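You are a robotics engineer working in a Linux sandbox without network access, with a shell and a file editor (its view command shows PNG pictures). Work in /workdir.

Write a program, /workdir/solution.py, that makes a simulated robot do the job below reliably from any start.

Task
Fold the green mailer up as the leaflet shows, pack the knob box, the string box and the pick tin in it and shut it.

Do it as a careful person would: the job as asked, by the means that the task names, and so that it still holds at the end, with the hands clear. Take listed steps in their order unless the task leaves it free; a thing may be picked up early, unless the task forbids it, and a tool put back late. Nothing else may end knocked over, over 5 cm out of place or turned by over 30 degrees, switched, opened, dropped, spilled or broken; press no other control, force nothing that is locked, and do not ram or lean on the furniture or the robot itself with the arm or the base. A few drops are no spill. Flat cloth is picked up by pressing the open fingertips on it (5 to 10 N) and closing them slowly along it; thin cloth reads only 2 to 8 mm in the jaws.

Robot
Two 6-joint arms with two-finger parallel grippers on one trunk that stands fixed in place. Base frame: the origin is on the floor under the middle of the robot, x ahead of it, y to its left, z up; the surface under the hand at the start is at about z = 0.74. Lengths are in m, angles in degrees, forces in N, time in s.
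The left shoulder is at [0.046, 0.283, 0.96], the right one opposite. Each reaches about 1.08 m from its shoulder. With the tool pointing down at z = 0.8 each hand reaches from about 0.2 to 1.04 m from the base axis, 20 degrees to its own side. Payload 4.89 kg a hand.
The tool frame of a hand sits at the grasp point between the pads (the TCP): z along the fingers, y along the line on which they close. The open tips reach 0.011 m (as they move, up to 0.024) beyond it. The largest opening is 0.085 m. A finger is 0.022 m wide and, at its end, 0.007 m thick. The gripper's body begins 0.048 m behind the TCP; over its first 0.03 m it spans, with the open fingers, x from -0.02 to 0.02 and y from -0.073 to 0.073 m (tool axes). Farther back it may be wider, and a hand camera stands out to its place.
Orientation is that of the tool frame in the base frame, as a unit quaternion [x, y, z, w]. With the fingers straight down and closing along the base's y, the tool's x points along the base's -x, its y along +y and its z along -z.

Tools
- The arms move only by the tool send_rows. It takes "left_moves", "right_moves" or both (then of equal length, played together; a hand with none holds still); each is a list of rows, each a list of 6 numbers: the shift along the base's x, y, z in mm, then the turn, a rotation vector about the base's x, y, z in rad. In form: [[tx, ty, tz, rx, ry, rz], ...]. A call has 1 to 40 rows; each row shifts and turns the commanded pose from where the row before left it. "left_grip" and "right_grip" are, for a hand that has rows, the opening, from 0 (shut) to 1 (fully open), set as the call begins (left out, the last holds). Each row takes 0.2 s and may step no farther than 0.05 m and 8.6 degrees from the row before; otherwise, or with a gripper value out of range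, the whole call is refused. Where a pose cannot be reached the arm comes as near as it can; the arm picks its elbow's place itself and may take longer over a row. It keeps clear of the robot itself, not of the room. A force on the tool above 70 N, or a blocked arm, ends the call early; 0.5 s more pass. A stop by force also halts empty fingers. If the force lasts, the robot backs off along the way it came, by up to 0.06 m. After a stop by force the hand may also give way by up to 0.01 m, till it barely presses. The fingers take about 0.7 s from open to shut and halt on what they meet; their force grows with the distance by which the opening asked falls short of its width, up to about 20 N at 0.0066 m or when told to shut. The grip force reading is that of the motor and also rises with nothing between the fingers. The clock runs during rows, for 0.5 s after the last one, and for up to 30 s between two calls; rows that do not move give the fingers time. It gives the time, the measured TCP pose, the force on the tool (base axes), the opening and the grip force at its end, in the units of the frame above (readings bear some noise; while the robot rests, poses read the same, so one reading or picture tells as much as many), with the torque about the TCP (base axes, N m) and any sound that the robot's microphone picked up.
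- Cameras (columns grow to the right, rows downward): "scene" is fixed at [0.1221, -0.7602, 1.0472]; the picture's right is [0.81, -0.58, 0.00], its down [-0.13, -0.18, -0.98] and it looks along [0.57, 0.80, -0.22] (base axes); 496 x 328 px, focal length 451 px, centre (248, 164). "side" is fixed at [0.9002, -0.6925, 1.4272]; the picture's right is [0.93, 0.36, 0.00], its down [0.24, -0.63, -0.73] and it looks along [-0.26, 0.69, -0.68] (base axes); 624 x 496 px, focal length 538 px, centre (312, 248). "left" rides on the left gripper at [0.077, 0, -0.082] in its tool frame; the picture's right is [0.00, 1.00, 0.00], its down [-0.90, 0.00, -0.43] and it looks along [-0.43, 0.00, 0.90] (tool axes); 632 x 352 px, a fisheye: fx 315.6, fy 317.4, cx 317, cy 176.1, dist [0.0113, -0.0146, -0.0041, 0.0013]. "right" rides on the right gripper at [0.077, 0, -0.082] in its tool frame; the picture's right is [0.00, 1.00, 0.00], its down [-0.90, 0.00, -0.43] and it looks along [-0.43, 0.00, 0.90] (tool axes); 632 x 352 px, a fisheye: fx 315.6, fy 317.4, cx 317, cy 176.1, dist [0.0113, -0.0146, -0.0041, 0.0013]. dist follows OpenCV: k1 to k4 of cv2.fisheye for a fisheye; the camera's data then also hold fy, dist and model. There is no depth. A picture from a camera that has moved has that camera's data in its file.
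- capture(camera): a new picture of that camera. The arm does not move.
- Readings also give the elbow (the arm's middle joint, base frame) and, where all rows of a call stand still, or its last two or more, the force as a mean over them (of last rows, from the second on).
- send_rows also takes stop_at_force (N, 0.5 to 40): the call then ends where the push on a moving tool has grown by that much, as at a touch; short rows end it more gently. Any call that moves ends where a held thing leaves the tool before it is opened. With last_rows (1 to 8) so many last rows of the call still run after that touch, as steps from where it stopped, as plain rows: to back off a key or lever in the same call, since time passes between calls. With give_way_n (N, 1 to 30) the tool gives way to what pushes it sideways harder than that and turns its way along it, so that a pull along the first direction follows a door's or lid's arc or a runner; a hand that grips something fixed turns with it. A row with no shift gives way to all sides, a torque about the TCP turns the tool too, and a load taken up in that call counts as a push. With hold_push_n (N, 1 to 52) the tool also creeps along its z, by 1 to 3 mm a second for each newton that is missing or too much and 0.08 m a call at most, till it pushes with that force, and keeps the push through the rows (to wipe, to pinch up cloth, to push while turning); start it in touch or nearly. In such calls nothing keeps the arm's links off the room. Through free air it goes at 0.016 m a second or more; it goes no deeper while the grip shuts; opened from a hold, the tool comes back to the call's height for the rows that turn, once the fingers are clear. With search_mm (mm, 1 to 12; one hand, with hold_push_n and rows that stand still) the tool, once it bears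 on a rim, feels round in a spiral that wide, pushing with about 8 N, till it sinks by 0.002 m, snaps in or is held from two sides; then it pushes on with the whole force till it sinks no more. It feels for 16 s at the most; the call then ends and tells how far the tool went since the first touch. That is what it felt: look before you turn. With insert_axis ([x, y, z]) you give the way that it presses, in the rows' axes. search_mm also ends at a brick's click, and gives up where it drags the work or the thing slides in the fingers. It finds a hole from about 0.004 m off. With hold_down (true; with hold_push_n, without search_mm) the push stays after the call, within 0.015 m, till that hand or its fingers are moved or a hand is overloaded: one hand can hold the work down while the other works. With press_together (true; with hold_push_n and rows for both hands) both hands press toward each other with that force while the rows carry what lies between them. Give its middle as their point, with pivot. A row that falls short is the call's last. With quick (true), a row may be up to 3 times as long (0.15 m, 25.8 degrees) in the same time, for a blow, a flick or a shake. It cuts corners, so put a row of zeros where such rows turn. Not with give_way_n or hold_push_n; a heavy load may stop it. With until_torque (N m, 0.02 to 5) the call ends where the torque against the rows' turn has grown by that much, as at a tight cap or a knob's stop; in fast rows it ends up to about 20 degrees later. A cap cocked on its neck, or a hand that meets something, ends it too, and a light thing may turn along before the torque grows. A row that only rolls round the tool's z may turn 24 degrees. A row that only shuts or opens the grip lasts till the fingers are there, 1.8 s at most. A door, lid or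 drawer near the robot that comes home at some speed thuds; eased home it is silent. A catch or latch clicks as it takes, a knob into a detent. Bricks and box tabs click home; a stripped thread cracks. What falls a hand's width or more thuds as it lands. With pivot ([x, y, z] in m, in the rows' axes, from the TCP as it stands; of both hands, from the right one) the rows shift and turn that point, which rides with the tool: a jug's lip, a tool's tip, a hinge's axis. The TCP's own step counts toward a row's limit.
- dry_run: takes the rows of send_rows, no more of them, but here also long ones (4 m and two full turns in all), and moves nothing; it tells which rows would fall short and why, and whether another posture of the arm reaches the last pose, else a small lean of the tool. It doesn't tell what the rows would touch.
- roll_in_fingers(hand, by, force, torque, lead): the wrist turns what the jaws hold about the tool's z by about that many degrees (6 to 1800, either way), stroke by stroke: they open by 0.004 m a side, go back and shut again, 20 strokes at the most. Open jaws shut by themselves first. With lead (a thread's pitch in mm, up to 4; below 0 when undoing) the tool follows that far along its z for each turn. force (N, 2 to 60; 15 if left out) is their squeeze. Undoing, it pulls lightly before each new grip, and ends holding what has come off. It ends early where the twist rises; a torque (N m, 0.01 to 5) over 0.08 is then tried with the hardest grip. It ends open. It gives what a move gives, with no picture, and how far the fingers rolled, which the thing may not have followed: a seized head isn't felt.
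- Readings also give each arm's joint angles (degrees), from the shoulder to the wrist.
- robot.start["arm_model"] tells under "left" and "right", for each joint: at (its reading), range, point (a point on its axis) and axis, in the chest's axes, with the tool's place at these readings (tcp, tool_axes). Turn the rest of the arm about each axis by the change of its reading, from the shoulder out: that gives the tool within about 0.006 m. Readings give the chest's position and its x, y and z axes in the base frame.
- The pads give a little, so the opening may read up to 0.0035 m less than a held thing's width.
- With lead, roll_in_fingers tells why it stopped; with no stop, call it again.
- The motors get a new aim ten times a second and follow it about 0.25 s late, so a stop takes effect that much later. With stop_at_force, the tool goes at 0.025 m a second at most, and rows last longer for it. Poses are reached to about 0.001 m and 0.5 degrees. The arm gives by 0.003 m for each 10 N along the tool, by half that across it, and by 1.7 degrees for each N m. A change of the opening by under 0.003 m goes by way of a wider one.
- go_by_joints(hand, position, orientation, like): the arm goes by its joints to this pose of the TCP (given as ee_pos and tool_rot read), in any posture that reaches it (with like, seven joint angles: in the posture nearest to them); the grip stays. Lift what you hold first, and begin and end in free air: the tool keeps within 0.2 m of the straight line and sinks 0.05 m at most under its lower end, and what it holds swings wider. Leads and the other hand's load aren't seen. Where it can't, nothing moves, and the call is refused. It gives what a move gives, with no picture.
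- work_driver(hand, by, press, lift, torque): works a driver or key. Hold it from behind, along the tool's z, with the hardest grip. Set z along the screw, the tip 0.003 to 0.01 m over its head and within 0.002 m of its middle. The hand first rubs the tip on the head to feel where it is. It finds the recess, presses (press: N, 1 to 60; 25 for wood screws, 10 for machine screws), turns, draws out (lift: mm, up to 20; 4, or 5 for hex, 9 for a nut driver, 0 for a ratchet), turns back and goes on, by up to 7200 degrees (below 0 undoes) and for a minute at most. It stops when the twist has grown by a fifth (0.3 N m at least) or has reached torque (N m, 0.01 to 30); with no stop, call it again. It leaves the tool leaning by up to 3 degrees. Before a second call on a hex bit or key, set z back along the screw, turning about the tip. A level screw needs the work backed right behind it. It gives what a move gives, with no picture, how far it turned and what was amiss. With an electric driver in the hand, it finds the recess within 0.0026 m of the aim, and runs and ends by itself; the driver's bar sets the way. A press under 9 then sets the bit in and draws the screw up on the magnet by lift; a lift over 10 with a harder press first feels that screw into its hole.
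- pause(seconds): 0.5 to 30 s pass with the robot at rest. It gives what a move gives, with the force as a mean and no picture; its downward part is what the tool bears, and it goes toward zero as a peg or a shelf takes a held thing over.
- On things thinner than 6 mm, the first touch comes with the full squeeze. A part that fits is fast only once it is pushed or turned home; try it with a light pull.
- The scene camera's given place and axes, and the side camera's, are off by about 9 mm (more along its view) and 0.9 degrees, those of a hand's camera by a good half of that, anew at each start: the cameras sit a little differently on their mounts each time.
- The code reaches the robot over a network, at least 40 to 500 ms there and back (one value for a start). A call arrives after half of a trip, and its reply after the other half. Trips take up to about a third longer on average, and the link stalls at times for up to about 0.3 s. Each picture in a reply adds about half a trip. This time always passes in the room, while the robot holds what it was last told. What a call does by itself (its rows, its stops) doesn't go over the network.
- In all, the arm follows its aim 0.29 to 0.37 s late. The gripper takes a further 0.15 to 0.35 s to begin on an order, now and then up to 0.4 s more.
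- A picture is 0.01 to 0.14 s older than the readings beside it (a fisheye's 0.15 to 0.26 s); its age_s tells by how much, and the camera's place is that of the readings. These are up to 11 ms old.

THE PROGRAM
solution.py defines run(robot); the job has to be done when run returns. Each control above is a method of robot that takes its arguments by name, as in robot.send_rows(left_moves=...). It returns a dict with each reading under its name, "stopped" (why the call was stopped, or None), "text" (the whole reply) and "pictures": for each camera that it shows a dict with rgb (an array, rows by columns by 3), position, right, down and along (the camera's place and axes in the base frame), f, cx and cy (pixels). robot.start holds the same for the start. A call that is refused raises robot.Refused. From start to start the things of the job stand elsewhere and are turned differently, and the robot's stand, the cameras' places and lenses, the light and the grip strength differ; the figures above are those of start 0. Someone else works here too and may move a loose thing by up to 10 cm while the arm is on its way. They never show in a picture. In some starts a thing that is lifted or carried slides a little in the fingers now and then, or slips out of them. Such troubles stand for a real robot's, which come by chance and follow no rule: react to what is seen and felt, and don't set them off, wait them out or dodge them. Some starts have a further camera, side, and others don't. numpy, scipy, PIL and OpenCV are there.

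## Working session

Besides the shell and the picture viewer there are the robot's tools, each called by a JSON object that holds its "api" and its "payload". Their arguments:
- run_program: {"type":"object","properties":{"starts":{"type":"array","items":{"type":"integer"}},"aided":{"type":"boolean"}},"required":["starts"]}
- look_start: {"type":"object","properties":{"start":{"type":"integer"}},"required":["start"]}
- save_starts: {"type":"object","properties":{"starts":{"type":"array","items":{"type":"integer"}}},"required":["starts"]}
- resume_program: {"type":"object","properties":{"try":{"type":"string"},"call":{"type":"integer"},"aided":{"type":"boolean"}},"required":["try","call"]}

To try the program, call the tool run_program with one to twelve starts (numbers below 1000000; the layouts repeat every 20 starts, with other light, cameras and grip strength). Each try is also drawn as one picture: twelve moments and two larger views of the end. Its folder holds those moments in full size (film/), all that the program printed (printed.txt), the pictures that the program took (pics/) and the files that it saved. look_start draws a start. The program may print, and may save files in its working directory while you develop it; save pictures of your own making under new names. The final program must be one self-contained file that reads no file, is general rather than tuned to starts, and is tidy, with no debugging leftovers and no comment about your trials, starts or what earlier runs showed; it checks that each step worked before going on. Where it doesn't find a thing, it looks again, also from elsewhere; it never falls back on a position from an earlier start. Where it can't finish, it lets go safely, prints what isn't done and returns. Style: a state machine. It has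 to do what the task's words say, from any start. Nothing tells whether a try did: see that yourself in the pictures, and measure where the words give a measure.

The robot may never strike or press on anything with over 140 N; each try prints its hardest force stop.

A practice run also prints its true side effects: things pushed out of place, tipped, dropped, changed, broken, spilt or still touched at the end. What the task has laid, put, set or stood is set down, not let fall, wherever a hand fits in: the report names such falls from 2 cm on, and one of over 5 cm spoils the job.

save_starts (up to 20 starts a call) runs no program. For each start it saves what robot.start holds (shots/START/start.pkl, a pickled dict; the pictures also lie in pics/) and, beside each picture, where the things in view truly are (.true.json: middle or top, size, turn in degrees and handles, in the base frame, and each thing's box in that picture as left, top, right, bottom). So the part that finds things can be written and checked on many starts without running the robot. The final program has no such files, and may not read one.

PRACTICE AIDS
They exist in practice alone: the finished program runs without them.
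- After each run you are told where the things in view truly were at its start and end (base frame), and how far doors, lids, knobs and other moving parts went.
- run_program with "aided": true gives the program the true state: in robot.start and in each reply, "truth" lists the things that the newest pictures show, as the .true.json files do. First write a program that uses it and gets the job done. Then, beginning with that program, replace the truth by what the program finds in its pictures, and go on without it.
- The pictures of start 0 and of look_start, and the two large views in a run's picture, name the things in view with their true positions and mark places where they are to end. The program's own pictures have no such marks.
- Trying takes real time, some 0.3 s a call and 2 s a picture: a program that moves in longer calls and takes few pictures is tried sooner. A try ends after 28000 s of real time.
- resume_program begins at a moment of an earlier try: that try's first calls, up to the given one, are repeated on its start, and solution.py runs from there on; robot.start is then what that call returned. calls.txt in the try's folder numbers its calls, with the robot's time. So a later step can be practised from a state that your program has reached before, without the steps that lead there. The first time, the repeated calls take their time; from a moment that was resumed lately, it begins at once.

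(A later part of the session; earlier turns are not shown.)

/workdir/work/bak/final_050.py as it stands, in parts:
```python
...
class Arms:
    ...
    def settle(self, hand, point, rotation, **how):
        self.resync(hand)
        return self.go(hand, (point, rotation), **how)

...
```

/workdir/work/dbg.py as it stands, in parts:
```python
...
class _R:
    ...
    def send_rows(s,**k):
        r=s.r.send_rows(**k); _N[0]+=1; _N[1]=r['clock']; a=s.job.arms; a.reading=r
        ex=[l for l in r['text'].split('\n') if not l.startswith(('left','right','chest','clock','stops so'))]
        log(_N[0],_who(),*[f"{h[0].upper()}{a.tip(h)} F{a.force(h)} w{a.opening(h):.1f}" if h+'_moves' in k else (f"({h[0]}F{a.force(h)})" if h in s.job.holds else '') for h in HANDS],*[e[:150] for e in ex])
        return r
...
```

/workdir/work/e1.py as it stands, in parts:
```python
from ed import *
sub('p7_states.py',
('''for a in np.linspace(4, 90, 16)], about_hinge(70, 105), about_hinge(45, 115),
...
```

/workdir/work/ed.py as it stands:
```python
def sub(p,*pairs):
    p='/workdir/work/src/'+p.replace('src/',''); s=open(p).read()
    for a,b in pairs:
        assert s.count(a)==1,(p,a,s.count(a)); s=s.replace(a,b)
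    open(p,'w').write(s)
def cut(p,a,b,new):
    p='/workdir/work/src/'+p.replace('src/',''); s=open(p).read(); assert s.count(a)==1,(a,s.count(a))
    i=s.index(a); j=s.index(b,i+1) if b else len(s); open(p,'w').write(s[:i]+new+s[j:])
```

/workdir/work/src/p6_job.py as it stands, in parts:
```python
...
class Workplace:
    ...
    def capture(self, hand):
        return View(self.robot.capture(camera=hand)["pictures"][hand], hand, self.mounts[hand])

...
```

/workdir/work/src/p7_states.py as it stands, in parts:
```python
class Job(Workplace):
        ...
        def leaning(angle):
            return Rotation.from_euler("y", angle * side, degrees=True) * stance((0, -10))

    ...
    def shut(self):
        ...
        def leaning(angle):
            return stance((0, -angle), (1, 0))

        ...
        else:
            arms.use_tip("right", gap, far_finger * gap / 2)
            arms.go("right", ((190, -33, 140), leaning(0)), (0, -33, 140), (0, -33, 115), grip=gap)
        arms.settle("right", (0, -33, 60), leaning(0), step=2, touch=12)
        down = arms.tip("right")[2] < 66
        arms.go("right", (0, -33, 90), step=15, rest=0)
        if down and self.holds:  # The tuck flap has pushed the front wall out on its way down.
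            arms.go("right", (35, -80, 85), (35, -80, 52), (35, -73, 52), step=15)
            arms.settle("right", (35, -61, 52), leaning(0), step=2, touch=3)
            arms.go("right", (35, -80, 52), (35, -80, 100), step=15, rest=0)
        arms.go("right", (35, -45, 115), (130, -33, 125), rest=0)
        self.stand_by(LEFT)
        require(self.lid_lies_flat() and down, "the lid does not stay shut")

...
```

```bash
cd /workdir/work; cat src/p6_job.py; ls /workdir/runs | tail -20; cat t4.py; cat dbg.py
```

```text
# ---------------------------------------------------------------- the job

ANY = np.nan
RIGHT, LEFT = 1, -1
HAND_ON = {RIGHT: "right", LEFT: "left"}
SIDE_OF = {"right": RIGHT, "left": LEFT}
FORWARD = (-1, 0)
Hold = namedtuple("Hold", "way spot rotation opening force")


def floor_hold(x, y, lean, pull):
    """The left fingertips on the open blank, drawing it against the other hand's push."""
    return Hold([((x, y, 70), stance(lean))], (x, y, CARD), stance(lean), 0, (0, pull, 38))


def flap_hold(side):
    """Open fingers on the flat side wall."""
    rotation = stance((28 * side, 0), (side, 0))
    return Hold([((205 * side, -10, 70), rotation), ((155 * side, 0, 35), rotation)],
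                (150 * side, 0, CARD), rotation, 85, (0, 0, 36))


def inside_hold(side):
    """Fingertips on the floor between the standing walls."""
    x, entry, rotation = 33 * side, stance((8 * side, -26)), stance((8 * side, -18))
    return Hold([((160 * side, -35, 95), entry), ((x, -30, 90), entry), ((x, -14, 66), entry)],
                (x, -8, CARD), rotation, 0, (4 * side, 0, 35))


def pinch_hold(side):
    """The finished side wall between the fingers."""
    rotation = stance((0, -18))
    return Hold([((190 * side, -50, 100), rotation), ((95 * side, -38, 80), rotation)],
                (95 * side, -26, 40), rotation, 34, (0, 0, 20))


def rim_hold(side):
    """Open fingers on top of the finished side wall, out of the lid's way."""
    rotation = stance((18 * side, 0), (side, 0))
    return Hold([((190 * side, -20, 110), rotation), ((101.5 * side, -3, 85), rotation)],
                (101.5 * side, -3, 61), rotation, 70, (0, 0, 22))


def on_flap(hinge, flat, upward, angle, radius, rotation, thickness=14):
    """Waypoint with the fingertips on the back of a flap that is folded by that angle."""
    cos, sin = heading(angle)
    along = np.multiply(flat, cos) + np.multiply(upward, sin)
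    normal = np.multiply(upward, cos) - np.multiply(flat, sin)
    return hinge + along * radius - normal * (CARD / 2 + tip_extent(rotation, normal, thickness)), rotation


def standby(side):
    """From here a hand is clear of the mailer at every stage and sees its own half of it."""
    return (190 * side, -30, 125), stance((15 * side, -12))


def require(condition, complaint):
    if not condition:
        raise StepFailed(complaint)


class Workplace:
    """What is known about the table, and the ways to look at, hold and carry the things on it."""

    def __init__(self, robot):
        self.robot = robot
        self.mailer = self.on_table = self.layout = self.route = self.load = None
        self.in_place = False
        self.arms = Arms(robot, self.frame)
        self.mounts = {hand: np.zeros(6) for hand in HANDS}
        self.items, self.holds, self.gap = {}, {}, {}

    def frame(self):
        return self.mailer.pose if self.in_place else np.zeros(3)

    def capture(self, hand):
        return View(self.robot.capture(camera=hand)["pictures"][hand], hand, self.mounts[hand])

    def views_from(self, *places):
        views = []
        for place in places:
            self.arms.move({hand: [pose] for hand, pose in place.items()}, step=40)
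            views += [self.capture(hand) for hand in place]
        return views

    def inspect(self, side, ranges=None):
        """Go to standby and bring the belief up to date; `ranges` bounds the creases in doubt."""
        hand, mailer, ranges = HAND_ON[side], self.mailer, ranges or {}
        self.release(hand)
        doubtful, views = SHAPE.borne_by(ranges), []
        for place in (standby(side), ((230 * side, -50, 220), stance((20 * side, -5)))):
            if np.linalg.norm(self.arms.tip(hand) - place[0]) > 12 or self.arms.opening(hand) > 2:
                self.arms.use_tip(hand)
                self.arms.settle(hand, *place, grip=0)
            views.append(self.capture(hand))
            mailer.follow(views, doubtful)
            mailer.fit(views, self.loose_creases(), without=doubtful)
            seen = [mailer.measure(views, name, *limits) for name, limits in ranges.items()]
            if mailer.fit(views, self.loose_creases()) > 0.55 and all(seen):
                return views
        raise StepFailed("the mailer cannot be made out")

    def loose_creases(self):
        folds = self.mailer.folds
        locked = [(name, side) for side in HAND_ON if folds.get(("inner", side), 0) > 85
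                  for name in ("front ear", "back ear", "top", "inner")]
        return [name for name in folds if name not in locked]

    def holding(self, hand, hold):
        return (hand in self.holds and self.holds[hand].spot == hold.spot
                and np.linalg.norm((self.arms.tip(hand) - hold.spot) * [1, 1, 0.5]) < 8.5)

    def hold(self, side, hold):
        hand, arms = HAND_ON[side], self.arms
        if not self.holding(hand, hold):
            self.release(hand)
            pinch = hold.spot == pinch_hold(side).spot
            arms.use_tip(hand, 9 if pinch else hold.opening)
            arms.resync(hand)
            self.holds[hand] = hold
            arms.go(hand, *hold.way, (np.add(hold.spot, (0, 0, 14)), hold.rotation), grip=hold.opening)
            corner = 0 if pinch else tip_extent(hold.rotation, UP) - 2.5
            arms.settle(hand, np.add(hold.spot, (0, 0, corner)), hold.rotation, step=5)
            if pinch:
                arms.set_grip(hand, 0)
            else:
                arms.press({hand: (ANY, ANY, 10)}, tolerance=6)
            if abs(arms.opening(hand) - (10 if pinch else hold.opening)) > 4:
                self.release(hand)
                raise StepFailed("the fingers missed their place on the mailer")
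        arms.press({hand: hold.force}, stride=6, tolerance=3, rounds=5)
        if arms.force(hand)[2] < 0.5 * hold.force[2]:
            self.release(hand)
            raise StepFailed("the mailer is not held down")

    def steady(self, side, hold, ranges=None):
        """Hold the mailer down with the other hand, and look at it with the hand on this side."""
        for _ in range(5):
            self.hold(-side, hold)
            self.inspect(side, ranges)
            if self.holding(HAND_ON[-side], hold):
                way_back = unplaced(self.route[-1][:2], self.mailer.pose)
                if np.linalg.norm(way_back) < 30 or hold.spot == rim_hold(-side).spot:
                    return
                self.arms.move({hand: [self.arms.aim(hand)[0] + (*way_back, 0)] for hand in HANDS}, step=4)
                self.mailer.pose[:2] = self.route[-1][:2]
        raise StepFailed("the mailer does not stay under the fingers")

    def release(self, hand):
        hold, arms = self.holds.pop(hand, None), self.arms
        if hold:
            arms.press({hand: (0, 0, min(5, arms.force(hand)[2]))}, stride=12, tolerance=4, rounds=2)
            if arms.opening(hand) < hold.opening - 10:
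                arms.set_grip(hand, hold.opening)
            arms.go(hand, arms.aim(hand)[0] + (0, 0, 14), *hold.way[::-1])

    def stand_by(self, side):
        hand = HAND_ON[side]
        self.release(hand)
        self.arms.use_tip(hand)
        self.arms.settle(hand, *standby(side), grip=0)

    def back_off(self, let_go):
        """Take the free hands up off the work and then, if told to let go, a holding hand too."""
        arms, load, self.load = self.arms, self.load, None
        if load and abs(arms.opening("left") - load.width) < 4:
            self.set_down(load, arms.tip("left")[:2], grip_height(load), arms.aim("left")[1])
        for hand in sorted(HANDS, key=lambda h: h in self.holds):
            if hand not in self.holds:
                rotation = arms.aim(hand)[1]
                arms.resync(hand)
                x, y, z = arms.tip(hand)
                arms.go(hand, (x, y, z), ((x, y, max(z, 85)), rotation), step=15, grip=arms.opening(hand) + 10)
                if self.in_place:
                    arms.go(hand, (230 * SIDE_OF[hand], y if y > 30 else min(y, -35), max(z, 100)))
            if self.in_place and (let_go or hand not in self.holds):
                self.stand_by(SIDE_OF[hand])

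    def look_down_on(self, hand, item, steeper):
        """Find the item under the hand; if it has moved or glare hides it, from the steeper pose too."""
        plan, expected = Plan([self.capture(hand).unmasked()]), self.items[item]
        pose = plan.find_item(item, plan.around(expected, 40), expected, least=0.9)
        if pose is None:
            self.arms.go(hand, steeper)
            pose = Plan([self.capture(hand)]).find_item(item, self.on_table & plan.around(expected, 120), expected)
        if pose is not None:
            self.items[item] = pose
        return pose is not None

    def search_item(self, item):
        """Look for the item over the whole table, from one place after another."""
        height = 280 if self.in_place else 200
        self.arms.shift("left", (0, 0, max(0, height - self.arms.tip("left")[2])))
        self.in_place, was_in_place = False, self.in_place
        try:
            for x, y in ((500, 150), (690, 120), (420, 220), (690, -80), (500, -60)):
                views = self.views_from({"left": ((x, y, height), stance((-5, 0), FORWARD))})
                pose = Plan(views).find_item(item, self.on_table)
                if pose is not None:
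                    self.items[item] = pose
                    return
        finally:
            self.in_place = was_in_place
        raise StepFailed(f"the {item.name} is not to be seen")

    def item_pose(self, item):
        pose, frame = self.items[item], self.frame()
        return np.array([*unplaced(pose[:2], frame), pose[2] - frame[2]])

    def grip_side(self, item):
        """The end of the item over which the hand can lean."""
        pose = self.item_pose(item)

        def cost(end):
            hand = pose[:2] + np.outer([60, 100, 140], end)
            by_lid = self.in_place and np.any(np.all(abs(hand - [0, 15]) < [175, 85], 1))
            ahead = placed(end, (0, 0, self.frame()[2])) @ heading(-12)  # The wrist cannot turn right round.
            return (ahead + 10 * (ahead > 0.92) + 5 * by_lid
                    + 5 * (self.layout.least(self.layout.headroom, placed(hand, self.frame())) < 30)
                    + 20 * (not within_reach(placed(hand[0], self.frame()))))

        return min(heading(pose[2] + np.array([0, 180])), key=cost)

    def grip_pose(self, item, end, lean):
        """Close to its arm's base the hand leans less, or the elbow would fold too far."""
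        spot = self.item_pose(item)[:2] + 4 * end
        lean -= too_close("left", placed(spot + 5 * lean * end, self.frame()), 298) / 5
        return stance(end * lean, end), spot

    def detour(self, point, rotation, height):
        """Way from beside the mailer to a point, turning the hand where the lid is far off."""
        way = [((-300, -20, height), rotation)] if self.in_place else []
        if self.in_place and point[0] > -260:
            way.append(((-300, point[1], height), rotation))
        return way

    def pick(self, item, lean, margin):
        """Grip the item across its width with the left hand and lift it a little."""
        arms, first, confirmed = self.arms, True, False
        arms.use_tip("left", item.width)
        for _ in range(5):
            end, before = self.grip_side(item), self.items[item]
            rotation, spot = self.grip_pose(item, end, lean)
            turned = (rotation * arms.aim("left")[1].inv()).magnitude() > 0.6
            way = self.detour(spot, rotation, 100) if first or turned else []
            if way:
                way = self.detour(arms.tip("left") * [1, not first, 1], arms.aim("left")[1],
                                  max(100, arms.tip("left")[2]))[::-1] + way
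            arms.resync("left")
            arms.go("left", *way, ((*spot, 90), rotation), (*spot, 48), grip=item.width + 2 * margin)
            steeper = (*spot, 150), self.grip_pose(item, end, lean / 4)[0]
            first = not (self.look_down_on("left", item, steeper) or confirmed)
            if first:
                self.search_item(item)
            change = self.items[item] - before
            confirmed = np.linalg.norm(change[:2]) < 15 and abs(wrap(2 * change[2])) < 24
            if confirmed and not first:
                break
        else:
            raise StepFailed(f"the {item.name} is not where it was seen")
        along = heading(self.item_pose(item)[2])
        rotation, spot = self.grip_pose(item, along * np.sign(along @ end), lean)
        arms.settle("left", (*spot, item.height + 12), rotation)
        reached = arms.settle("left", (*spot, grip_height(item)), rotation, step=5, touch=8)
        if reached or arms.tip("left")[2] < grip_height(item) + 3:
            arms.set_grip("left", 0)
        height = arms.tip("left")[2]
        require(abs(arms.opening("left") - item.width) < 3.5, f"the {item.name} was missed")
        self.load = item
        self.carry(item, (*spot, height + 38))
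        return height

    def carry(self, item, *path, **how):
        arrived = self.arms.go("left", *path, carrying=True, **how)
        require(abs(self.arms.opening("left") - item.width) < 4 and (arrived or "touch" in how),
                f"the {item.name} left the fingers")
        return arrived

    def drag(self, hand, spot, by, force=5):
        """Press the shut fingertips on an item's top at that spot and draw it along."""
        arms, rotation = self.arms, self.arms.aim(hand)[1]
        touching = np.add(spot, (0, 0, tip_extent(rotation, UP) - 1))
        arms.go(hand, touching + (0, 0, 8))
        arms.settle(hand, touching, rotation, step=3, rest=3)
        arms.press({hand: (ANY, ANY, force)}, tolerance=1.5)
        arms.shift(hand, (*by, 0), step=2.5)
        arms.shift(hand, (0, 0, 8), rest=0)

    def set_down(self, item, spot, height, rotation):
        """Lower the item till it bears on what is under it, and open the fingers."""
        self.arms.resync("left")
        self.carry(item, ((*spot, height + 7), rotation), (*spot, height - 2), step=3, touch=3)
        self.arms.set_grip("left", item.width + 8)
        self.load = None


def grip_height(item):
    return max(7, item.height - 13)
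049_start611
049_start612
049_start614
049_start616
049_start617
049_start619
050_start1000
050_start1004
050_start1005
050_start1006
050_start1007
050_start1008
050_start1010
050_start1012
050_start1013
050_start1015
050_start1018
050_start1019
051_start202
052_start202
from tv import *
import sys
ims=[]
for d in sorted(glob.glob(f'/workdir/runs/{sys.argv[1]}_*')):
    f=files(d.split('/')[-1])[-1]; im=np.array(Image.open(f).convert('RGB'))[30:250,330:630].copy()
    cv2.putText(im,d.split('start')[-1],(4,16),0,0.55,(255,0,0),2); ims.append(im)
save(ims,4)


# ======== development wrapper
import pickle,zlib,base64,time,re,traceback,sys
np.set_printoptions(precision=1,suppress=True,linewidth=250)
_L=open('log.txt','w'); _T={}; _N=[0,0.]
def log(*a): print(*a,file=_L,flush=True)
_NM={'front wall':'front','back wall':'back','lid':'lid','tuck flap':'tuck'}
for _w,_s in (('left',-1),('right',1)):
    for _a,_b in (('lid wing','wing'),('front ear','front ear'),('back ear','back ear'),('outer wall','outer'),('wall top','top'),('inner wall','inner')): _NM[_w+' '+_a]=(_b,_s)
def _sh(k): return {'front':'F','back':'B','lid':'LID','tuck':'TF'}[k] if isinstance(k,str) else 'lr'[k[1]>0]+''.join(w[0] for w in k[0].split()).upper()
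def _who(): return '/'.join([f.name+(str(f.lineno) if i==0 else '') for i,f in enumerate([f for f in traceback.extract_stack() if 'solution' in f.filename and f.name not in ('run','work_through','<lambda>','act','send','move','go','send_rows','_who','capture','_insp','shift','_go')])])
class _R:
    def __init__(s,r): s.r=r; s.Refused=r.Refused; s.start=r.start; s.job=None; s.old={}
    def send_rows(s,**k):
        r=s.r.send_rows(**k); _N[0]+=1; _N[1]=r['clock']; a=s.job.arms; a.reading=r
        ex=[l for l in r['text'].split('\n') if not l.startswith(('left','right','chest','clock','stops so'))]
        log(_N[0],_who(),*[f"{h[0].upper()}{a.tip(h)} F{a.force(h)} w{a.opening(h):.1f}" if h+'_moves' in k else (f"({h[0]}F{a.force(h)})" if h in s.job.holds else '') for h in HANDS],*[e[:150] for e in ex])
        return r
    def capture(s,camera):
        r=s.r.capture(camera=camera); _N[0]+=1; ch=[]
        for k in list(_T): del _T[k]
        for t in r.get('truth',[]):
            n=t['name']
            if n[13:] in _NM:
                k=_NM[n[13:]]; _T[k]=t['now']
                if abs(t['now']-s.old.get(k,0))>1: s.old[k]=t['now']; ch.append(f"{_sh(k)}={t['now']}")
            elif n in ('green mailer','knob box','string box','pick tin'):
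                _T[n]=np.r_[np.array(t['centre'])*1000,t['yaw'],t['tilt']]
                if abs(_T[n]-s.old.get(n,0)).max()>1.5: s.old[n]=_T[n]; ch.append(f"{n}{np.r_[unplaced(_T[n][:2],s.job.frame()),_T[n][2],wrap(t['yaw']-s.job.frame()[2]),t['tilt']]}")
        log(_N[0],'PIC',camera,*ch); return r
_fit=Mailer.fit; _S=[]
def _f(s,*a,**k): r=_fit(s,*a,**k); _S.append(round(float(r),2)); return r
Mailer.fit=_f; _oi=Workplace.inspect
def _insp(s,side,ranges=None,*a,**k):
    _S.clear()
    try: return _oi(s,side,ranges,*a,**k)
    finally:
        m=s.mailer; t=_T.get('green mailer')
        log('  SEE',_N[0],HAND_ON[side][0],_S,m.pose if t is None else np.r_[unplaced(t[:2],m.pose),wrap(t[3]-m.pose[2])],*[f"{_sh(k)}={v:.0f}"+(f"({_T[k]:.0f})" if k in _T else '') for k,v in m.folds.items() if k in (ranges or {}) or (abs(_T[k]-v)>2.5 if k in _T else k in ('front','back'))])
Workplace.inspect=_insp
class _D(list):
    def append(s,x): log('   item score',x)
DEBUG=_D()
def _dump(job,i):
    d={k:v for k,v in job.__dict__.items() if k not in ('robot','arms','mailer','layout','items','holds')}
    pickle.dump(dict(i=i,d=d,sent=job.arms.sent,offset=job.arms.offset,reading={k:v for k,v in job.arms.reading.items() if k not in('pictures','truth','arm_model')},mailer=job.mailer and job.mailer.__dict__,
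        layout=job.layout and (job.layout.corner,np.uint8(np.minimum(job.layout.room,250)),np.uint8(np.minimum(job.layout.headroom,250))),items={k.name:v for k,v in job.items.items()},holds={k:tuple(v) for k,v in job.holds.items()}),open(f'state_{_N[0]}.pkl','wb'))
def run(robot):
    global STATES
    R=_R(robot); i0=0
    global RESUME
    if robot.start.get('clock',9)<1: RESUME=None
    if RESUME:
        S=pickle.loads(zlib.decompress(base64.b64decode(RESUME[1]))); _N[0]=RESUME[0]; R.start=S['reading']
    job=R.job=Job(R)
    if RESUME:
        i0=S['i']; job.__dict__.update(S['d']); job.arms.sent=S['sent']; job.arms.offset=S['offset']; job.mailer=Mailer([0,0,0]); job.mailer.__dict__.update(S['mailer'])
        job.layout=L=Layout.__new__(Layout); L.plan=Plan([]); L.corner=S['layout'][0]; L.room,L.headroom=map(np.float32,S['layout'][1:])
        job.items={k:S['items'][k.name] for k in ITEMS}; job.holds={k:Hold(*v) for k,v in S['holds'].items()}
        if 'experiment' in globals(): return experiment(job,robot)
    class Stop(Exception): pass
    fails=[0]
    def wrapped(i,st):
        def act(job):
            _dump(job,i); log('==',_N[0],f'{_N[1]:.0f}s',st.goal,job.attempt)
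            if i>=UNTIL or fails[0]>=FAILS: raise Stop
            try: return st.action(job)
            except StepFailed as e:
                log('!! FAIL',e); fails[0]+=not any(w in str(e) for w in('missed','left the fingers')); raise
        return st._replace(action=act)
    STATES=tuple(wrapped(i,s) for i,s in enumerate(STATES))
    try: print('undone',[s.goal for s in work_through(job,i0)][:1])
    except Stop: print('stop')
```

```bash
cd /workdir/runs; for d in 049_*; do echo "## $d"; f=$(find $d -name log.txt | head -1); awk '/== .*shut the lid/{p=1} p' $f | grep -E "R\[ ?3[0-9]\.[0-9]? +-[67][0-9]|PIC" | tail -4 | cut -c1-170; done
```

```text
## 049_start202
550 shut1643 (lF[-2.8 -3.1 22.9]) R[ 34.3 -74.5  51.4] F[ 0.   0.4 -0.4] w34.1
551 shut1644/settle (lF[-1.4 -1.5  4. ]) R[ 34.8 -70.3  51.3] F[-0.   0.8 -0.9] w34.1 stopped in row 4 (right hand): the force on the tool changed by as much as was asked
553 shut1645 (lF[-5.3 -0.2 22.8]) R[ 34.4 -79.6  99.4] F[0.3 1.  0.1] w34.1
561 PIC right knob box[  1.8   1.3 754.   89.1   0. ] string box[ 48.4   4.5 752.   87.1   0. ]
## 049_start512
## 049_start601
472 PIC right
481 shut1643 (lF[ 1.3 -3.  25.8]) R[ 33.7 -71.7  51.1] F[ 0.1 -1.5  0.6] w33.3
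482 shut1644/settle (lF[-0.1  0.4  5.3]) R[ 35.7 -66.5  52.8] F[ 0.1 -1.2 -0.5] w33.3 stopped in row 5 (right hand): the force on the tool changed by as much as was asked
492 PIC right
## 049_start602
507 PIC right
516 shut1643 (lF[ 0.7 -2.2 24.5]) R[ 36.6 -73.9  52.6] F[-0.2 -0.1  0.4] w34.1
517 shut1644/settle (lF[-0.7  0.4  4.4]) R[ 36.4 -72.2  52.5] F[-0.4  0.1  0.7] w34.1 stopped in row 3 (right hand): the force on the tool changed by as much as was asked
527 PIC right
## 049_start603
498 PIC right
507 shut1643 (lF[-2.  -1.8 23.5]) R[ 34.  -72.7  53.2] F[-0.1 -0.1  0. ] w33.2
508 shut1644/settle (lF[-2.1 -1.2  5.4]) R[ 34.8 -69.1  51.4] F[-0.  -0.5 -0.5] w33.2 stopped in row 5 (right hand): the force on the tool changed by as much as was asked
518 PIC right green mailer[  5.7  -0.7 741.   -0.7   0. ] knob box[ -1.7   5.  754.   88.3   0. ] string box[ 50.6   5.8 752.   87.3   0. ] pick tin[-43.8   6.3 751.   88
## 049_start609
518 shut1643 (lF[-0.1 -1.5 23. ]) R[ 33.3 -73.6  51.1] F[-0.1  0.1 -0.3] w33.7
519 shut1644/settle (lF[-1.1 -1.2  4.5]) R[ 34.3 -70.8  51.6] F[-0.1 -0.3  0. ] w33.7 stopped in row 4 (right hand): the force on the tool changed by as much as was asked
521 shut1645 (lF[-0.1 -3.5 26. ]) R[ 35.4 -79.5  98.8] F[-0.6 -0.2 -0.4] w33.7
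530 PIC right green mailer[  3.3  -0.2 741.    0.7   0. ]
## 049_start611
498 PIC right string box[ 42.5   2.1 752.  -93.6   0. ]
505 shut1643 (lF[-0.1 -1.3 20.5]) R[ 34.8 -73.3  50.1] F[0.2 0.3 0.1] w34.0
506 shut1644/settle (lF[-0.8  0.2  3.4]) R[ 34.9 -67.7  51.7] F[ 0.3 -0.   0.2] w33.3 stopped in row 6 (right hand): the force on the tool changed by as much as was asked
516 PIC right string box[ 46.7   4.2 752.  -93.1   0. ]
## 049_start612
494 PIC right
501 shut1643 (lF[-0.7 -1.8 19.1]) R[ 35.5 -73.7  51.3] F[-0.2  0.3 -0.2] w34.1
502 shut1644/settle (lF[-0.2  0.3  4. ]) R[ 35.4 -68.3  51.7] F[ 0.9 -1.3  0.4] w33.6 stopped in row 6 (right hand): the force on the tool changed by as much as was asked
512 PIC right green mailer[  2.    0.6 741.    0.1   0. ] knob box[ -2.7   7.7 754.  -91.9   0. ] string box[ 47.3   8.  752.   87.1   0. ] pick tin[-44.7  10.1 751.  -91
## 049_start614
510 PIC right lFE=90.2
517 shut1643 (lF[-0.4 -0.8 20.9]) R[ 35.4 -72.5  50. ] F[ 0.2 -0.6 -0.1] w33.7
518 shut1644/settle (lF[-0.4 -0.5  3.1]) R[ 35.5 -67.1  51.2] F[-0.3 -1.3 -0.9] w33.7 stopped in row 6 (right hand): the force on the tool changed by as much as was asked
528 PIC right knob box[  0.9   6.8 754.  -86.2   0. ] rT=91.4 rW=96.1
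## 049_start616
478 PIC right
491 shut1643 (lF[-2.8 -4.5 22.3]) R[ 35.9 -73.   51.2] F[ 0.4 -2.   0.5] w33.3
492 shut1644/settle (lF[-1.2 -1.1  4. ]) R[ 35.9 -69.2  51.4] F[ 0.9 -1.5  0. ] w33.5 stopped in row 5 (right hand): the force on the tool changed by as much as was asked
502 PIC right green mailer[  4.6  -1.  741.    0.1   0. ] knob box[  0.3   5.6 754.  -90.9   0. ] string box[ 47.8   6.9 752.   86.1   0. ] pick tin[-42.9   6.8 751.  -90
## 049_start617
504 PIC right
511 shut1643 (lF[-0.4 -1.2 19.5]) R[ 33.8 -73.   51.9] F[-0.1  0.1 -0.4] w33.9
512 shut1644/settle (lF[-0.8 -1.1  2.6]) R[ 34.3 -66.8  52.8] F[ 0.6 -1.2  0.9] w33.9 stopped in row 6 (right hand): the force on the tool changed by as much as was asked
522 PIC right
## 049_start619
```

```bash
cd /workdir/runs/050_start1006; ls; tail -32 calls.txt | cut -c1-260; cat /workdir/work/x1.py
```

```text
calls.txt
film
film.png
pics
printed.txt
solution.py
492 1024.2 s send_rows
493 1025.7 s send_rows
494 1028.5 s send_rows
495 1031.0 s send_rows
496 1032.7 s send_rows
497 1032.8 s capture
498 1037.7 s send_rows
499 1039.5 s send_rows
500 1041.0 s send_rows
501 1043.2 s send_rows
502 1044.7 s send_rows
503 1044.8 s capture
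504 1050.9 s send_rows
505 1059.6 s send_rows
506 1061.5 s send_rows
507 1063.2 s send_rows
508 1065.2 s send_rows
509 1067.7 s send_rows
510 1071.7 s send_rows
511 1072.8 s send_rows
512 1075.5 s send_rows
513 1076.7 s send_rows
514 1078.7 s send_rows
515 1080.4 s send_rows
516 1082.5 s send_rows
517 1084.7 s send_rows
518 1086.2 s send_rows
519 1087.3 s send_rows
520 1089.8 s send_rows
521 1093.5 s send_rows
522 1097.5 s send_rows
523 1097.6 s capture
def experiment(job,robot):
    arms=job.arms; side=1; hand='right'
    def leaning(angle): return Rotation.from_euler("y", angle * side, degrees=True) * stance((0, -10))
    def about_hinge(angle, radius):
        x, z = (98.3, 1.5) + radius * heading(angle)
        return (x * side, -8, z), leaning(55)
    arms.reading=robot.start; arms.use_tip(hand); arms.resync(hand)
    for a,r in ((36,135),(15,138),(6,110),(8,80),(12,58),(18,52)):
        try: arms.go(hand,about_hinge(a,r),step=6,rest=3)
        except StepFailed as e: print(e)
        q=robot.capture(camera='scene'); pass
        print(a,r,arms.tip(hand),arms.force(hand),arms.force('left'),[(t['name'][13:],t['now']) for t in q['truth'] if 'right' in t['name'] and 'wall' in t['name']])
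```

```bash
cd /workdir; cat > solution.py <<'EOF'
import numpy as np
from scipy.spatial.transform import Rotation
def run(robot):
    s=robot.start
    R=Rotation.from_quat(s['right_tool_rot']); d=-R.apply([0,1,0]); d[2]=0; d/=np.linalg.norm(d)
    p0=np.array(s['right_ee_pos'])*1000
    print('start',p0,s['right_gripper_width'],s['left_force'])
    def T():
        q=robot.capture(camera='scene')
        return [(t['name'][13:],t['now']) for t in q['truth'] if t['name'][13:] in('front wall','lid','tuck flap','back wall')]+[np.round(np.array(t['centre'])@d*1000,1) for t in q['truth'] if t['name']=='green mailer']
    print(T())
    def mv(k):
        r=robot.send_rows(right_moves=[[*map(float,d*k),0,0,0]]+[[0]*6]*3)
        f=np.array(r.get('right_mean force',r['right_force']))
        print(round((np.array(r['right_ee_pos'])*1000-p0)@d-73,1),round(f@d,1),round(f[2],1),T())
    for i in range(7): mv(1.5)
    mv(-10.5)
    mv(10.5)
    for i in range(3): mv(1.5)
    mv(-15)
EOF
```

```text
(no output)
```

{"api": "resume_program", "payload": {"try": "050_start1006", "call": 514, "aided": true}}

```text
start 1006: the program ran to its end; ended at 1101 s after 27 calls; force stops 0; side effects: parts box left side is still touched; parts box left roll is still touched; picture: runs/053_start1006/film.png
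truly, at the start (base frame, m): green mailer middle [0.66, -0.083, 0.741], turned 71.0 degrees; knob box middle [0.459, 0.193, 0.751], turned -141.0 degrees; green mailer inside top [0.656, -0.082, 0.743], turned 71.0 degrees; string box middle [0.489, 0.293, 0.749], turned -105.0 degrees; pick tin middle [0.725, 0.19, 0.748], turned -100.0 degrees; green mailer back wall middle [0.582, -0.056, 0.741], turned to -0.0 degrees (shut 90.0, open 0.0); green mailer left back ear middle [0.546, -0.168, 0.741], turned to 0.0 degrees (shut 90.0, open 0.0); green mailer left outer wall middle [0.618, -0.205, 0.741], turned to -0.0 degrees (shut 90.0, open 0.0); green mailer left wall top middle [0.608, -0.237, 0.741], turned to -0.0 degrees (shut 90.0, open 0.0); green mailer front wall middle [0.737, -0.109, 0.741], turned to 0.0 degrees (shut 90.0, open 0.0); green mailer left front ear middle [0.698, -0.22, 0.741], turned to -0.0 degrees (shut 90.0, open 0.0); green mailer lid middle [0.506, -0.03, 0.741], turned to -0.0 degrees (shut 90.0, open 0.0); green mailer left lid wing middle [0.471, -0.134, 0.741], turned to 0.0 degrees (shut 90.0, open 0.0); green mailer left inner wall middle [0.597, -0.268, 0.741], turned to -0.0 degrees (shut 90.0, open 0.0); green mailer right back ear middle [0.622, 0.054, 0.741], turned to 0.0 degrees (shut 90.0, open 0.0); green mailer right outer wall middle [0.702, 0.039, 0.741], turned to -0.0 degrees (shut 90.0, open 0.0)
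truly, at the end (base frame, m): green mailer middle [0.476, -0.064, 0.741], turned -84.0 degrees; knob box middle [0.485, -0.058, 0.754], turned -176.0 degrees; green mailer inside top [0.48, -0.064, 0.743], turned -84.0 degrees; string box middle [0.486, -0.105, 0.752], turned -179.0 degrees; pick tin middle [0.476, -0.017, 0.751], turned 4.0 degrees; green mailer left wall top middle [0.467, 0.03, 0.803], turned to 86.5 degrees (shut 90.0, open 0.0); green mailer left lid wing middle [0.469, 0.022, 0.779], turned to 90.0 degrees (shut 90.0, open 0.0); green mailer left outer wall middle [0.466, 0.033, 0.772], turned to 90.4 degrees (shut 90.0, open 0.0); green mailer left inner wall middle [0.467, 0.026, 0.773], turned to 92.8 degrees (shut 90.0, open 0.0); green mailer left front ear middle [0.438, 0.027, 0.771], turned to 90.0 degrees (shut 90.0, open 0.0); green mailer left back ear middle [0.495, 0.033, 0.77], turned to 90.0 degrees (shut 90.0, open 0.0); green mailer front wall middle [0.424, -0.069, 0.772], turned to 89.3 degrees (shut 90.0, open 0.0); green mailer tuck flap middle [0.427, -0.069, 0.773], turned to 89.3 degrees (shut 90.0, open 0.0); green mailer lid middle [0.476, -0.064, 0.801], turned to 90.3 degrees (shut 90.0, open 0.0); green mailer right front ear middle [0.456, -0.162, 0.771], turned to 89.4 degrees (shut 90.0, open 0.0); green mailer right wall top middle [0.485, -0.159, 0.803], turned to 86.9 degrees (shut 90.0, open 0.0)
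truly, parts that move: green mailer back wall turns from 90 (shut) to 0 (open) degrees: -0 at the start, -0.1 to 157.7 on the way, 87.5 at the end; green mailer left back ear turns from 90 (shut) to 0 (open) degrees: 0 at the start, -60.4 to 168.4 on the way, 90 at the end; green mailer left outer wall turns from 90 (shut) to 0 (open) degrees: -0 at the start, -0.2 to 90.4 on the way, 90.4 at the end; green mailer left wall top turns from 90 (shut) to 0 (open) degrees: -0 at the start, -0.3 to 98.1 on the way, 86.5 at the end; green mailer front wall turns from 90 (shut) to 0 (open) degrees: 0 at the start, -0.1 to 158.3 on the way, 89.3 at the end; green mailer left front ear turns from 90 (shut) to 0 (open) degrees: -0 at the start, -68.5 to 168.5 on the way, 90 at the end; green mailer lid turns from 90 (shut) to 0 (open) degrees: -0 at the start, -11.6 to 90.4 on the way, 90.3 at the end; green mailer left lid wing turns from 90 (shut) to 0 (open) degrees: 0 at the start, -0.1 to 167.8 on the way, 90 at the end
start [ 388.6 -104.5  815.8] 0.0339 [-2.9, 0.3, 23.0]
[('front wall', 85.4), ('tuck flap', 89.1), ('lid', 90.2), np.float64(467.3)]
-72.5 0.1 0.3 [('front wall', 85.4), ('tuck flap', 89.2), ('lid', 90.2), np.float64(467.3)]
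-71.4 -0.7 0.2 [('front wall', 85.5), ('tuck flap', 89.2), ('lid', 90.2), np.float64(467.3)]
-68.8 -2.0 0.4 [('front wall', 87.4), ('tuck flap', 89.3), ('lid', 90.2), np.float64(467.3)]
-67.9 -1.5 -0.0 [('front wall', 88.0), ('tuck flap', 89.4), ('lid', 90.2), np.float64(467.3)]
-65.9 -2.8 0.1 [('front wall', 89.1), ('tuck flap', 89.4), ('lid', 90.2), np.float64(467.3)]
-64.4 -2.6 0.4 [('front wall', 89.1), ('tuck flap', 89.4), ('lid', 90.2), np.float64(467.3)]
-63.6 -2.6 1.5 [('front wall', 89.1), ('tuck flap', 89.4), ('lid', 90.2), np.float64(467.3)]
-72.9 -0.0 0.1 [('front wall', 89.1), ('tuck flap', 89.4), ('lid', 90.2), np.float64(468.3)]
-62.8 -2.8 0.7 [('front wall', 89.3), ('tuck flap', 89.3), ('lid', 90.3), np.float64(468.3)]
-62.3 -2.8 -0.3 [('front wall', 89.3), ('tuck flap', 89.3), ('lid', 90.3), np.float64(468.3)]
-60.5 -2.8 1.8 [('front wall', 89.3), ('tuck flap', 89.3), ('lid', 90.4), np.float64(468.3)]
-59.7 -3.1 0.8 [('front wall', 89.3), ('tuck flap', 89.3), ('lid', 90.4), np.float64(468.3)]
-73.4 -0.2 0.2 [('front wall', 89.3), ('tuck flap', 89.3), ('lid', 90.3), np.float64(468.3)]
```

```bash
cd /workdir/work; python - <<'EOF'
from ed import *
sub('p7_states.py',('arms.settle("right", (35, -61, 52), leaning(0), step=2, touch=3)','arms.settle("right", (35, -63.5, 52), leaning(0), step=1.5)'))
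EOF
grep -n "63.5" src/p7_states.py; python mk.py --final; wc /workdir/solution.py; grep -n -i -E "debug|pickle|open\(|truth|print\(" /workdir/solution.py; diff /workdir/solution.py bak/final_050.py
```

```text
522:            arms.settle("right", (35, -63.5, 52), leaning(0), step=1.5)
 1720 10065 87313 /workdir/solution.py
464:def footprint(item, pose, margin=0):
509:    coloured = max(sample(image, footprint(item, pose, -2) - corner)[:, 3].mean() for _, image in seen)
571:        ours |= self.distance_to([footprint(item, pose) for item, pose in items.items()]) < 22
598:        gaps = [self.distance_to([footprint(item, pose)]) for item, pose in items.items()]
620:        gaps = [self.distance_to([footprint(item, pose)]) for item, pose in items.items()]
643:        taken = [footprint(other, items[other]) for other in items if other != item]
647:            way = np.vstack([footprint(item, (*p, pose[2])) for p in np.linspace(pose[:2], place, 6)[1:]])
654:        others = [footprint(other, pose) for other, pose in items.items() if other != item]
661:            area = footprint(item, pose)
1178:            gap = layout.distance_to([footprint(item, self.items[item])])
1582:        self.gap[end] = end * (footprint(item, pose)[:, 0] * end).min()
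1592:                reach = (footprint(item, pose)[:, 0] * end).max()
1706:            print(f"Could not {STATES[index].goal}: {failure}.")
1711:                print(f"Could not take the hands away: {trouble}.")
1718:        print("Not done: " + ", ".join(state.goal for state in undone) + ".")
1720:        print("The mailer is folded, packed and shut.")
1477,1479c1477,1479
<                       for a in np.linspace(4, 90, 16)],
<                     *map(about_hinge, (70, 47, 36), (105, 117, 135)), step=14, rest=0)
<         arms.go(hand, *map(about_hinge, (15, 7, 9.5, 13), (138, 110, 80, 58)),
---
>                       for a in np.linspace(4, 90, 16)], about_hinge(70, 105), about_hinge(45, 115),
>                     step=14, rest=0)
>         arms.go(hand, *map(about_hinge, (25, 12, 14), (115, 95, 58)),
1655c1655
<             arms.settle("right", (35, -63.5, 52), leaning(0), step=1.5)
---
>             arms.settle("right", (35, -61, 52), leaning(0), step=2, touch=3)
```

{"api": "run_program", "payload": {"starts": [1101,1102,1103,1109,1111,1114,1116,1117,1106,1107,1105,1113], "aided": false}}

```text
start 1101: the program ran to its end; ended at 1173 s after 480 calls; force stops 0; side effects: none; picture: runs/054_start1101/film.png
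truly, at the start (base frame, m): green mailer middle [0.635, -0.074, 0.741], turned -100.0 degrees; knob box middle [0.542, 0.2, 0.751], turned -157.0 degrees; green mailer inside top [0.639, -0.075, 0.743], turned -100.0 degrees; string box middle [0.8, 0.252, 0.749], turned 34.0 degrees; pick tin middle [0.78, 0.137, 0.748], turned 134.0 degrees; tailpiece middle [0.66, 0.37, 0.746], turned -93.0 degrees; green mailer right front ear middle [0.535, -0.175, 0.741], turned to -0.0 degrees (shut 90.0, open 0.0); green mailer right wall top middle [0.606, -0.234, 0.741], turned to -0.0 degrees (shut 90.0, open 0.0); green mailer right outer wall middle [0.612, -0.201, 0.741], turned to -0.0 degrees (shut 90.0, open 0.0); green mailer right inner wall middle [0.6, -0.267, 0.741], turned to -0.0 degrees (shut 90.0, open 0.0); saddle bridge middle [0.66, 0.433, 0.747], turned -87.0 degrees; green mailer left inner wall middle [0.67, 0.119, 0.741], turned to -0.0 degrees (shut 90.0, open 0.0); green mailer left front ear middle [0.577, 0.056, 0.741], turned to -0.0 degrees (shut 90.0, open 0.0); green mailer left wall top middle [0.664, 0.086, 0.741], turned to -0.0 degrees (shut 90.0, open 0.0); green mailer front wall middle [0.555, -0.059, 0.741], turned to 0.0 degrees (shut 90.0, open 0.0); thumbwheel middle [0.79, 0.36, 0.765], turned -90.0 degrees
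truly, at the end (base frame, m): green mailer middle [0.49, -0.078, 0.741], turned -86.0 degrees; knob box middle [0.494, -0.072, 0.754], turned -178.0 degrees; green mailer inside top [0.494, -0.078, 0.743], turned -86.0 degrees; string box middle [0.496, -0.123, 0.752], turned 0.0 degrees; pick tin middle [0.494, -0.03, 0.751], turned -178.0 degrees; green mailer right wall top middle [0.496, -0.173, 0.803], turned to 89.1 degrees (shut 90.0, open 0.0); green mailer left wall top middle [0.484, 0.017, 0.803], turned to 90.2 degrees (shut 90.0, open 0.0); green mailer right front ear middle [0.467, -0.175, 0.771], turned to 89.4 degrees (shut 90.0, open 0.0); green mailer right outer wall middle [0.496, -0.176, 0.772], turned to 89.5 degrees (shut 90.0, open 0.0); green mailer right inner wall middle [0.496, -0.169, 0.773], turned to 90.2 degrees (shut 90.0, open 0.0); green mailer right lid wing middle [0.497, -0.164, 0.778], turned to 92.8 degrees (shut 90.0, open 0.0); green mailer left outer wall middle [0.484, 0.021, 0.772], turned to 89.5 degrees (shut 90.0, open 0.0); green mailer left front ear middle [0.455, 0.015, 0.771], turned to 89.4 degrees (shut 90.0, open 0.0); green mailer left inner wall middle [0.484, 0.013, 0.773], turned to 89.2 degrees (shut 90.0, open 0.0); green mailer left lid wing middle [0.486, 0.008, 0.778], turned to 92.1 degrees (shut 90.0, open 0.0); green mailer right back ear middle [0.524, -0.171, 0.77], turned to 89.5 degrees (shut 90.0, open 0.0)
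truly, parts that move: green mailer right front ear turns from 90 (shut) to 0 (open) degrees: -0 at the start, -68.1 to 168 on the way, 89.4 at the end; green mailer right wall top turns from 90 (shut) to 0 (open) degrees: -0 at the start, -0.3 to 98.9 on the way, 89.1 at the end; green mailer right outer wall turns from 90 (shut) to 0 (open) degrees: -0 at the start, -0.2 to 90.4 on the way, 89.5 at the end; green mailer right inner wall turns from 90 (shut) to 0 (open) degrees: -0 at the start, -0 to 110.2 on the way, 90.2 at the end; green mailer left inner wall turns from 90 (shut) to 0 (open) degrees: -0 at the start, -0 to 109.6 on the way, 89.2 at the end; green mailer left front ear turns from 90 (shut) to 0 (open) degrees: -0 at the start, -68.1 to 168 on the way, 89.4 at the end; green mailer left wall top turns from 90 (shut) to 0 (open) degrees: -0 at the start, -0.3 to 97.9 on the way, 90.2 at the end; green mailer front wall turns from 90 (shut) to 0 (open) degrees: 0 at the start, 0 to 158.1 on the way, 89.2 at the end
The mailer is folded, packed and shut.

start 1102: the program ran to its end; ended at 1214 s after 526 calls; force stops 0; side effects: none; picture: runs/054_start1102/film.png
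truly, at the start (base frame, m): green mailer middle [0.721, -0.076, 0.741], turned 75.0 degrees; knob box middle [0.962, -0.126, 0.751], turned -82.0 degrees; green mailer inside top [0.717, -0.074, 0.743], turned 75.0 degrees; string box middle [0.679, 0.175, 0.749], turned 74.0 degrees; pick tin middle [0.913, 0.027, 0.748], turned -16.0 degrees; green mailer left inner wall middle [0.67, -0.265, 0.741], turned to -0.0 degrees (shut 90.0, open 0.0); green mailer left wall top middle [0.679, -0.233, 0.741], turned to -0.0 degrees (shut 90.0, open 0.0); green mailer left outer wall middle [0.687, -0.2, 0.741], turned to -0.0 degrees (shut 90.0, open 0.0); leaflet middle [0.978, -0.326, 0.888], turned -135.0 degrees; green mailer left front ear middle [0.768, -0.21, 0.741], turned to -0.0 degrees (shut 90.0, open 0.0); green mailer right inner wall middle [0.772, 0.114, 0.741], turned to -0.0 degrees (shut 90.0, open 0.0); green mailer left back ear middle [0.613, -0.168, 0.741], turned to 0.0 degrees (shut 90.0, open 0.0); green mailer right wall top middle [0.763, 0.082, 0.741], turned to -0.0 degrees (shut 90.0, open 0.0); tailpiece middle [0.94, 0.148, 0.746], turned -138.0 degrees; green mailer right back ear middle [0.673, 0.059, 0.741], turned to 0.0 degrees (shut 90.0, open 0.0); green mailer right outer wall middle [0.754, 0.049, 0.741], turned to -0.0 degrees (shut 90.0, open 0.0)
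truly, at the end (base frame, m): green mailer middle [0.525, -0.143, 0.741], turned -84.0 degrees; knob box middle [0.531, -0.138, 0.754], turned 8.0 degrees; green mailer inside top [0.529, -0.143, 0.743], turned -84.0 degrees; string box middle [0.534, -0.188, 0.752], turned 4.0 degrees; pick tin middle [0.528, -0.096, 0.751], turned 8.0 degrees; green mailer right wall top middle [0.536, -0.238, 0.803], turned to 89.5 degrees (shut 90.0, open 0.0); green mailer left wall top middle [0.515, -0.049, 0.803], turned to 85.5 degrees (shut 90.0, open 0.0); green mailer right front ear middle [0.506, -0.241, 0.771], turned to 89.4 degrees (shut 90.0, open 0.0); green mailer right outer wall middle [0.536, -0.241, 0.772], turned to 89.5 degrees (shut 90.0, open 0.0); green mailer left outer wall middle [0.515, -0.045, 0.772], turned to 89.6 degrees (shut 90.0, open 0.0); green mailer left front ear middle [0.486, -0.052, 0.771], turned to 89.4 degrees (shut 90.0, open 0.0); green mailer right inner wall middle [0.535, -0.234, 0.773], turned to 89.8 degrees (shut 90.0, open 0.0); green mailer right lid wing middle [0.536, -0.227, 0.778], turned to 95.9 degrees (shut 90.0, open 0.0); green mailer left inner wall middle [0.515, -0.052, 0.773], turned to 93.8 degrees (shut 90.0, open 0.0); green mailer left lid wing middle [0.517, -0.057, 0.778], turned to 90.9 degrees (shut 90.0, open 0.0); green mailer right back ear middle [0.564, -0.235, 0.77], turned to 89.5 degrees (shut 90.0, open 0.0)
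truly, parts that move: green mailer left inner wall turns from 90 (shut) to 0 (open) degrees: -0 at the start, -0 to 110.9 on the way, 93.8 at the end; green mailer left wall top turns from 90 (shut) to 0 (open) degrees: -0 at the start, -0.3 to 98.9 on the way, 85.5 at the end; green mailer left outer wall turns from 90 (shut) to 0 (open) degrees: -0 at the start, -0.2 to 90.5 on the way, 89.6 at the end; green mailer left front ear turns from 90 (shut) to 0 (open) degrees: -0 at the start, -68.1 to 169.1 on the way, 89.4 at the end; green mailer right inner wall turns from 90 (shut) to 0 (open) degrees: -0 at the start, -0 to 110.6 on the way, 89.8 at the end; green mailer left back ear turns from 90 (shut) to 0 (open) degrees: 0 at the start, -62.4 to 168.8 on the way, 89.5 at the end; green mailer right wall top turns from 90 (shut) to 0 (open) degrees: -0 at the start, -0.3 to 98.9 on the way, 89.5 at the end; green mailer right back ear turns from 90 (shut) to 0 (open) degrees: 0 at the start, -62.4 to 165.5 on the way, 89.5 at the end
The mailer is folded, packed and shut.

start 1103: the program ran to its end; ended at 1308 s after 560 calls; force stops 0; side effects: none; picture: runs/054_start1103/film.png
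truly, at the start (base frame, m): green mailer middle [0.614, -0.218, 0.741], turned -22.0 degrees; knob box middle [0.462, 0.085, 0.751], turned -78.0 degrees; green mailer inside top [0.616, -0.214, 0.743], turned -22.0 degrees; string box middle [0.442, 0.206, 0.749], turned -22.0 degrees; pick tin middle [0.8, 0.121, 0.748], turned 50.0 degrees; thumbwheel middle [0.69, 0.26, 0.765], turned -90.0 degrees; thumbwheel middle [0.73, 0.26, 0.765], turned -90.0 degrees; tailpiece middle [0.56, 0.27, 0.746], turned -93.0 degrees; green mailer right front ear middle [0.693, -0.336, 0.741], turned to -0.0 degrees (shut 90.0, open 0.0); green mailer front wall middle [0.584, -0.293, 0.741], turned to 0.0 degrees (shut 90.0, open 0.0); thumbwheel block middle [0.73, 0.26, 0.754], turned -90.0 degrees; switch tip middle [0.77, 0.26, 0.763], turned -90.0 degrees; green mailer right outer wall middle [0.734, -0.266, 0.741], turned to -0.0 degrees (shut 90.0, open 0.0); dome knob middle [0.66, 0.333, 0.749], turned -90.0 degrees; saddle bridge middle [0.56, 0.333, 0.747], turned -87.0 degrees; green mailer right wall top middle [0.765, -0.278, 0.741], turned to -0.0 degrees (shut 90.0, open 0.0)
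truly, at the end (base frame, m): green mailer middle [0.488, -0.166, 0.741], turned -87.0 degrees; knob box middle [0.492, -0.162, 0.754], turned 3.0 degrees; green mailer inside top [0.492, -0.165, 0.743], turned -87.0 degrees; string box middle [0.495, -0.212, 0.752], turned -1.0 degrees; pick tin middle [0.491, -0.119, 0.751], turned 3.0 degrees; green mailer right wall top middle [0.493, -0.261, 0.802], turned to 91.1 degrees (shut 90.0, open 0.0); green mailer left wall top middle [0.482, -0.071, 0.803], turned to 89.6 degrees (shut 90.0, open 0.0); green mailer right outer wall middle [0.493, -0.264, 0.772], turned to 89.5 degrees (shut 90.0, open 0.0); green mailer right front ear middle [0.464, -0.262, 0.771], turned to 89.4 degrees (shut 90.0, open 0.0); green mailer right lid wing middle [0.495, -0.252, 0.778], turned to 91.2 degrees (shut 90.0, open 0.0); green mailer right inner wall middle [0.493, -0.257, 0.773], turned to 88.2 degrees (shut 90.0, open 0.0); green mailer left front ear middle [0.454, -0.072, 0.771], turned to 89.4 degrees (shut 90.0, open 0.0); green mailer left outer wall middle [0.482, -0.067, 0.772], turned to 89.5 degrees (shut 90.0, open 0.0); green mailer right back ear middle [0.522, -0.259, 0.77], turned to 89.4 degrees (shut 90.0, open 0.0); green mailer left inner wall middle [0.483, -0.074, 0.773], turned to 89.7 degrees (shut 90.0, open 0.0); green mailer left lid wing middle [0.485, -0.08, 0.778], turned to 92.8 degrees (shut 90.0, open 0.0)
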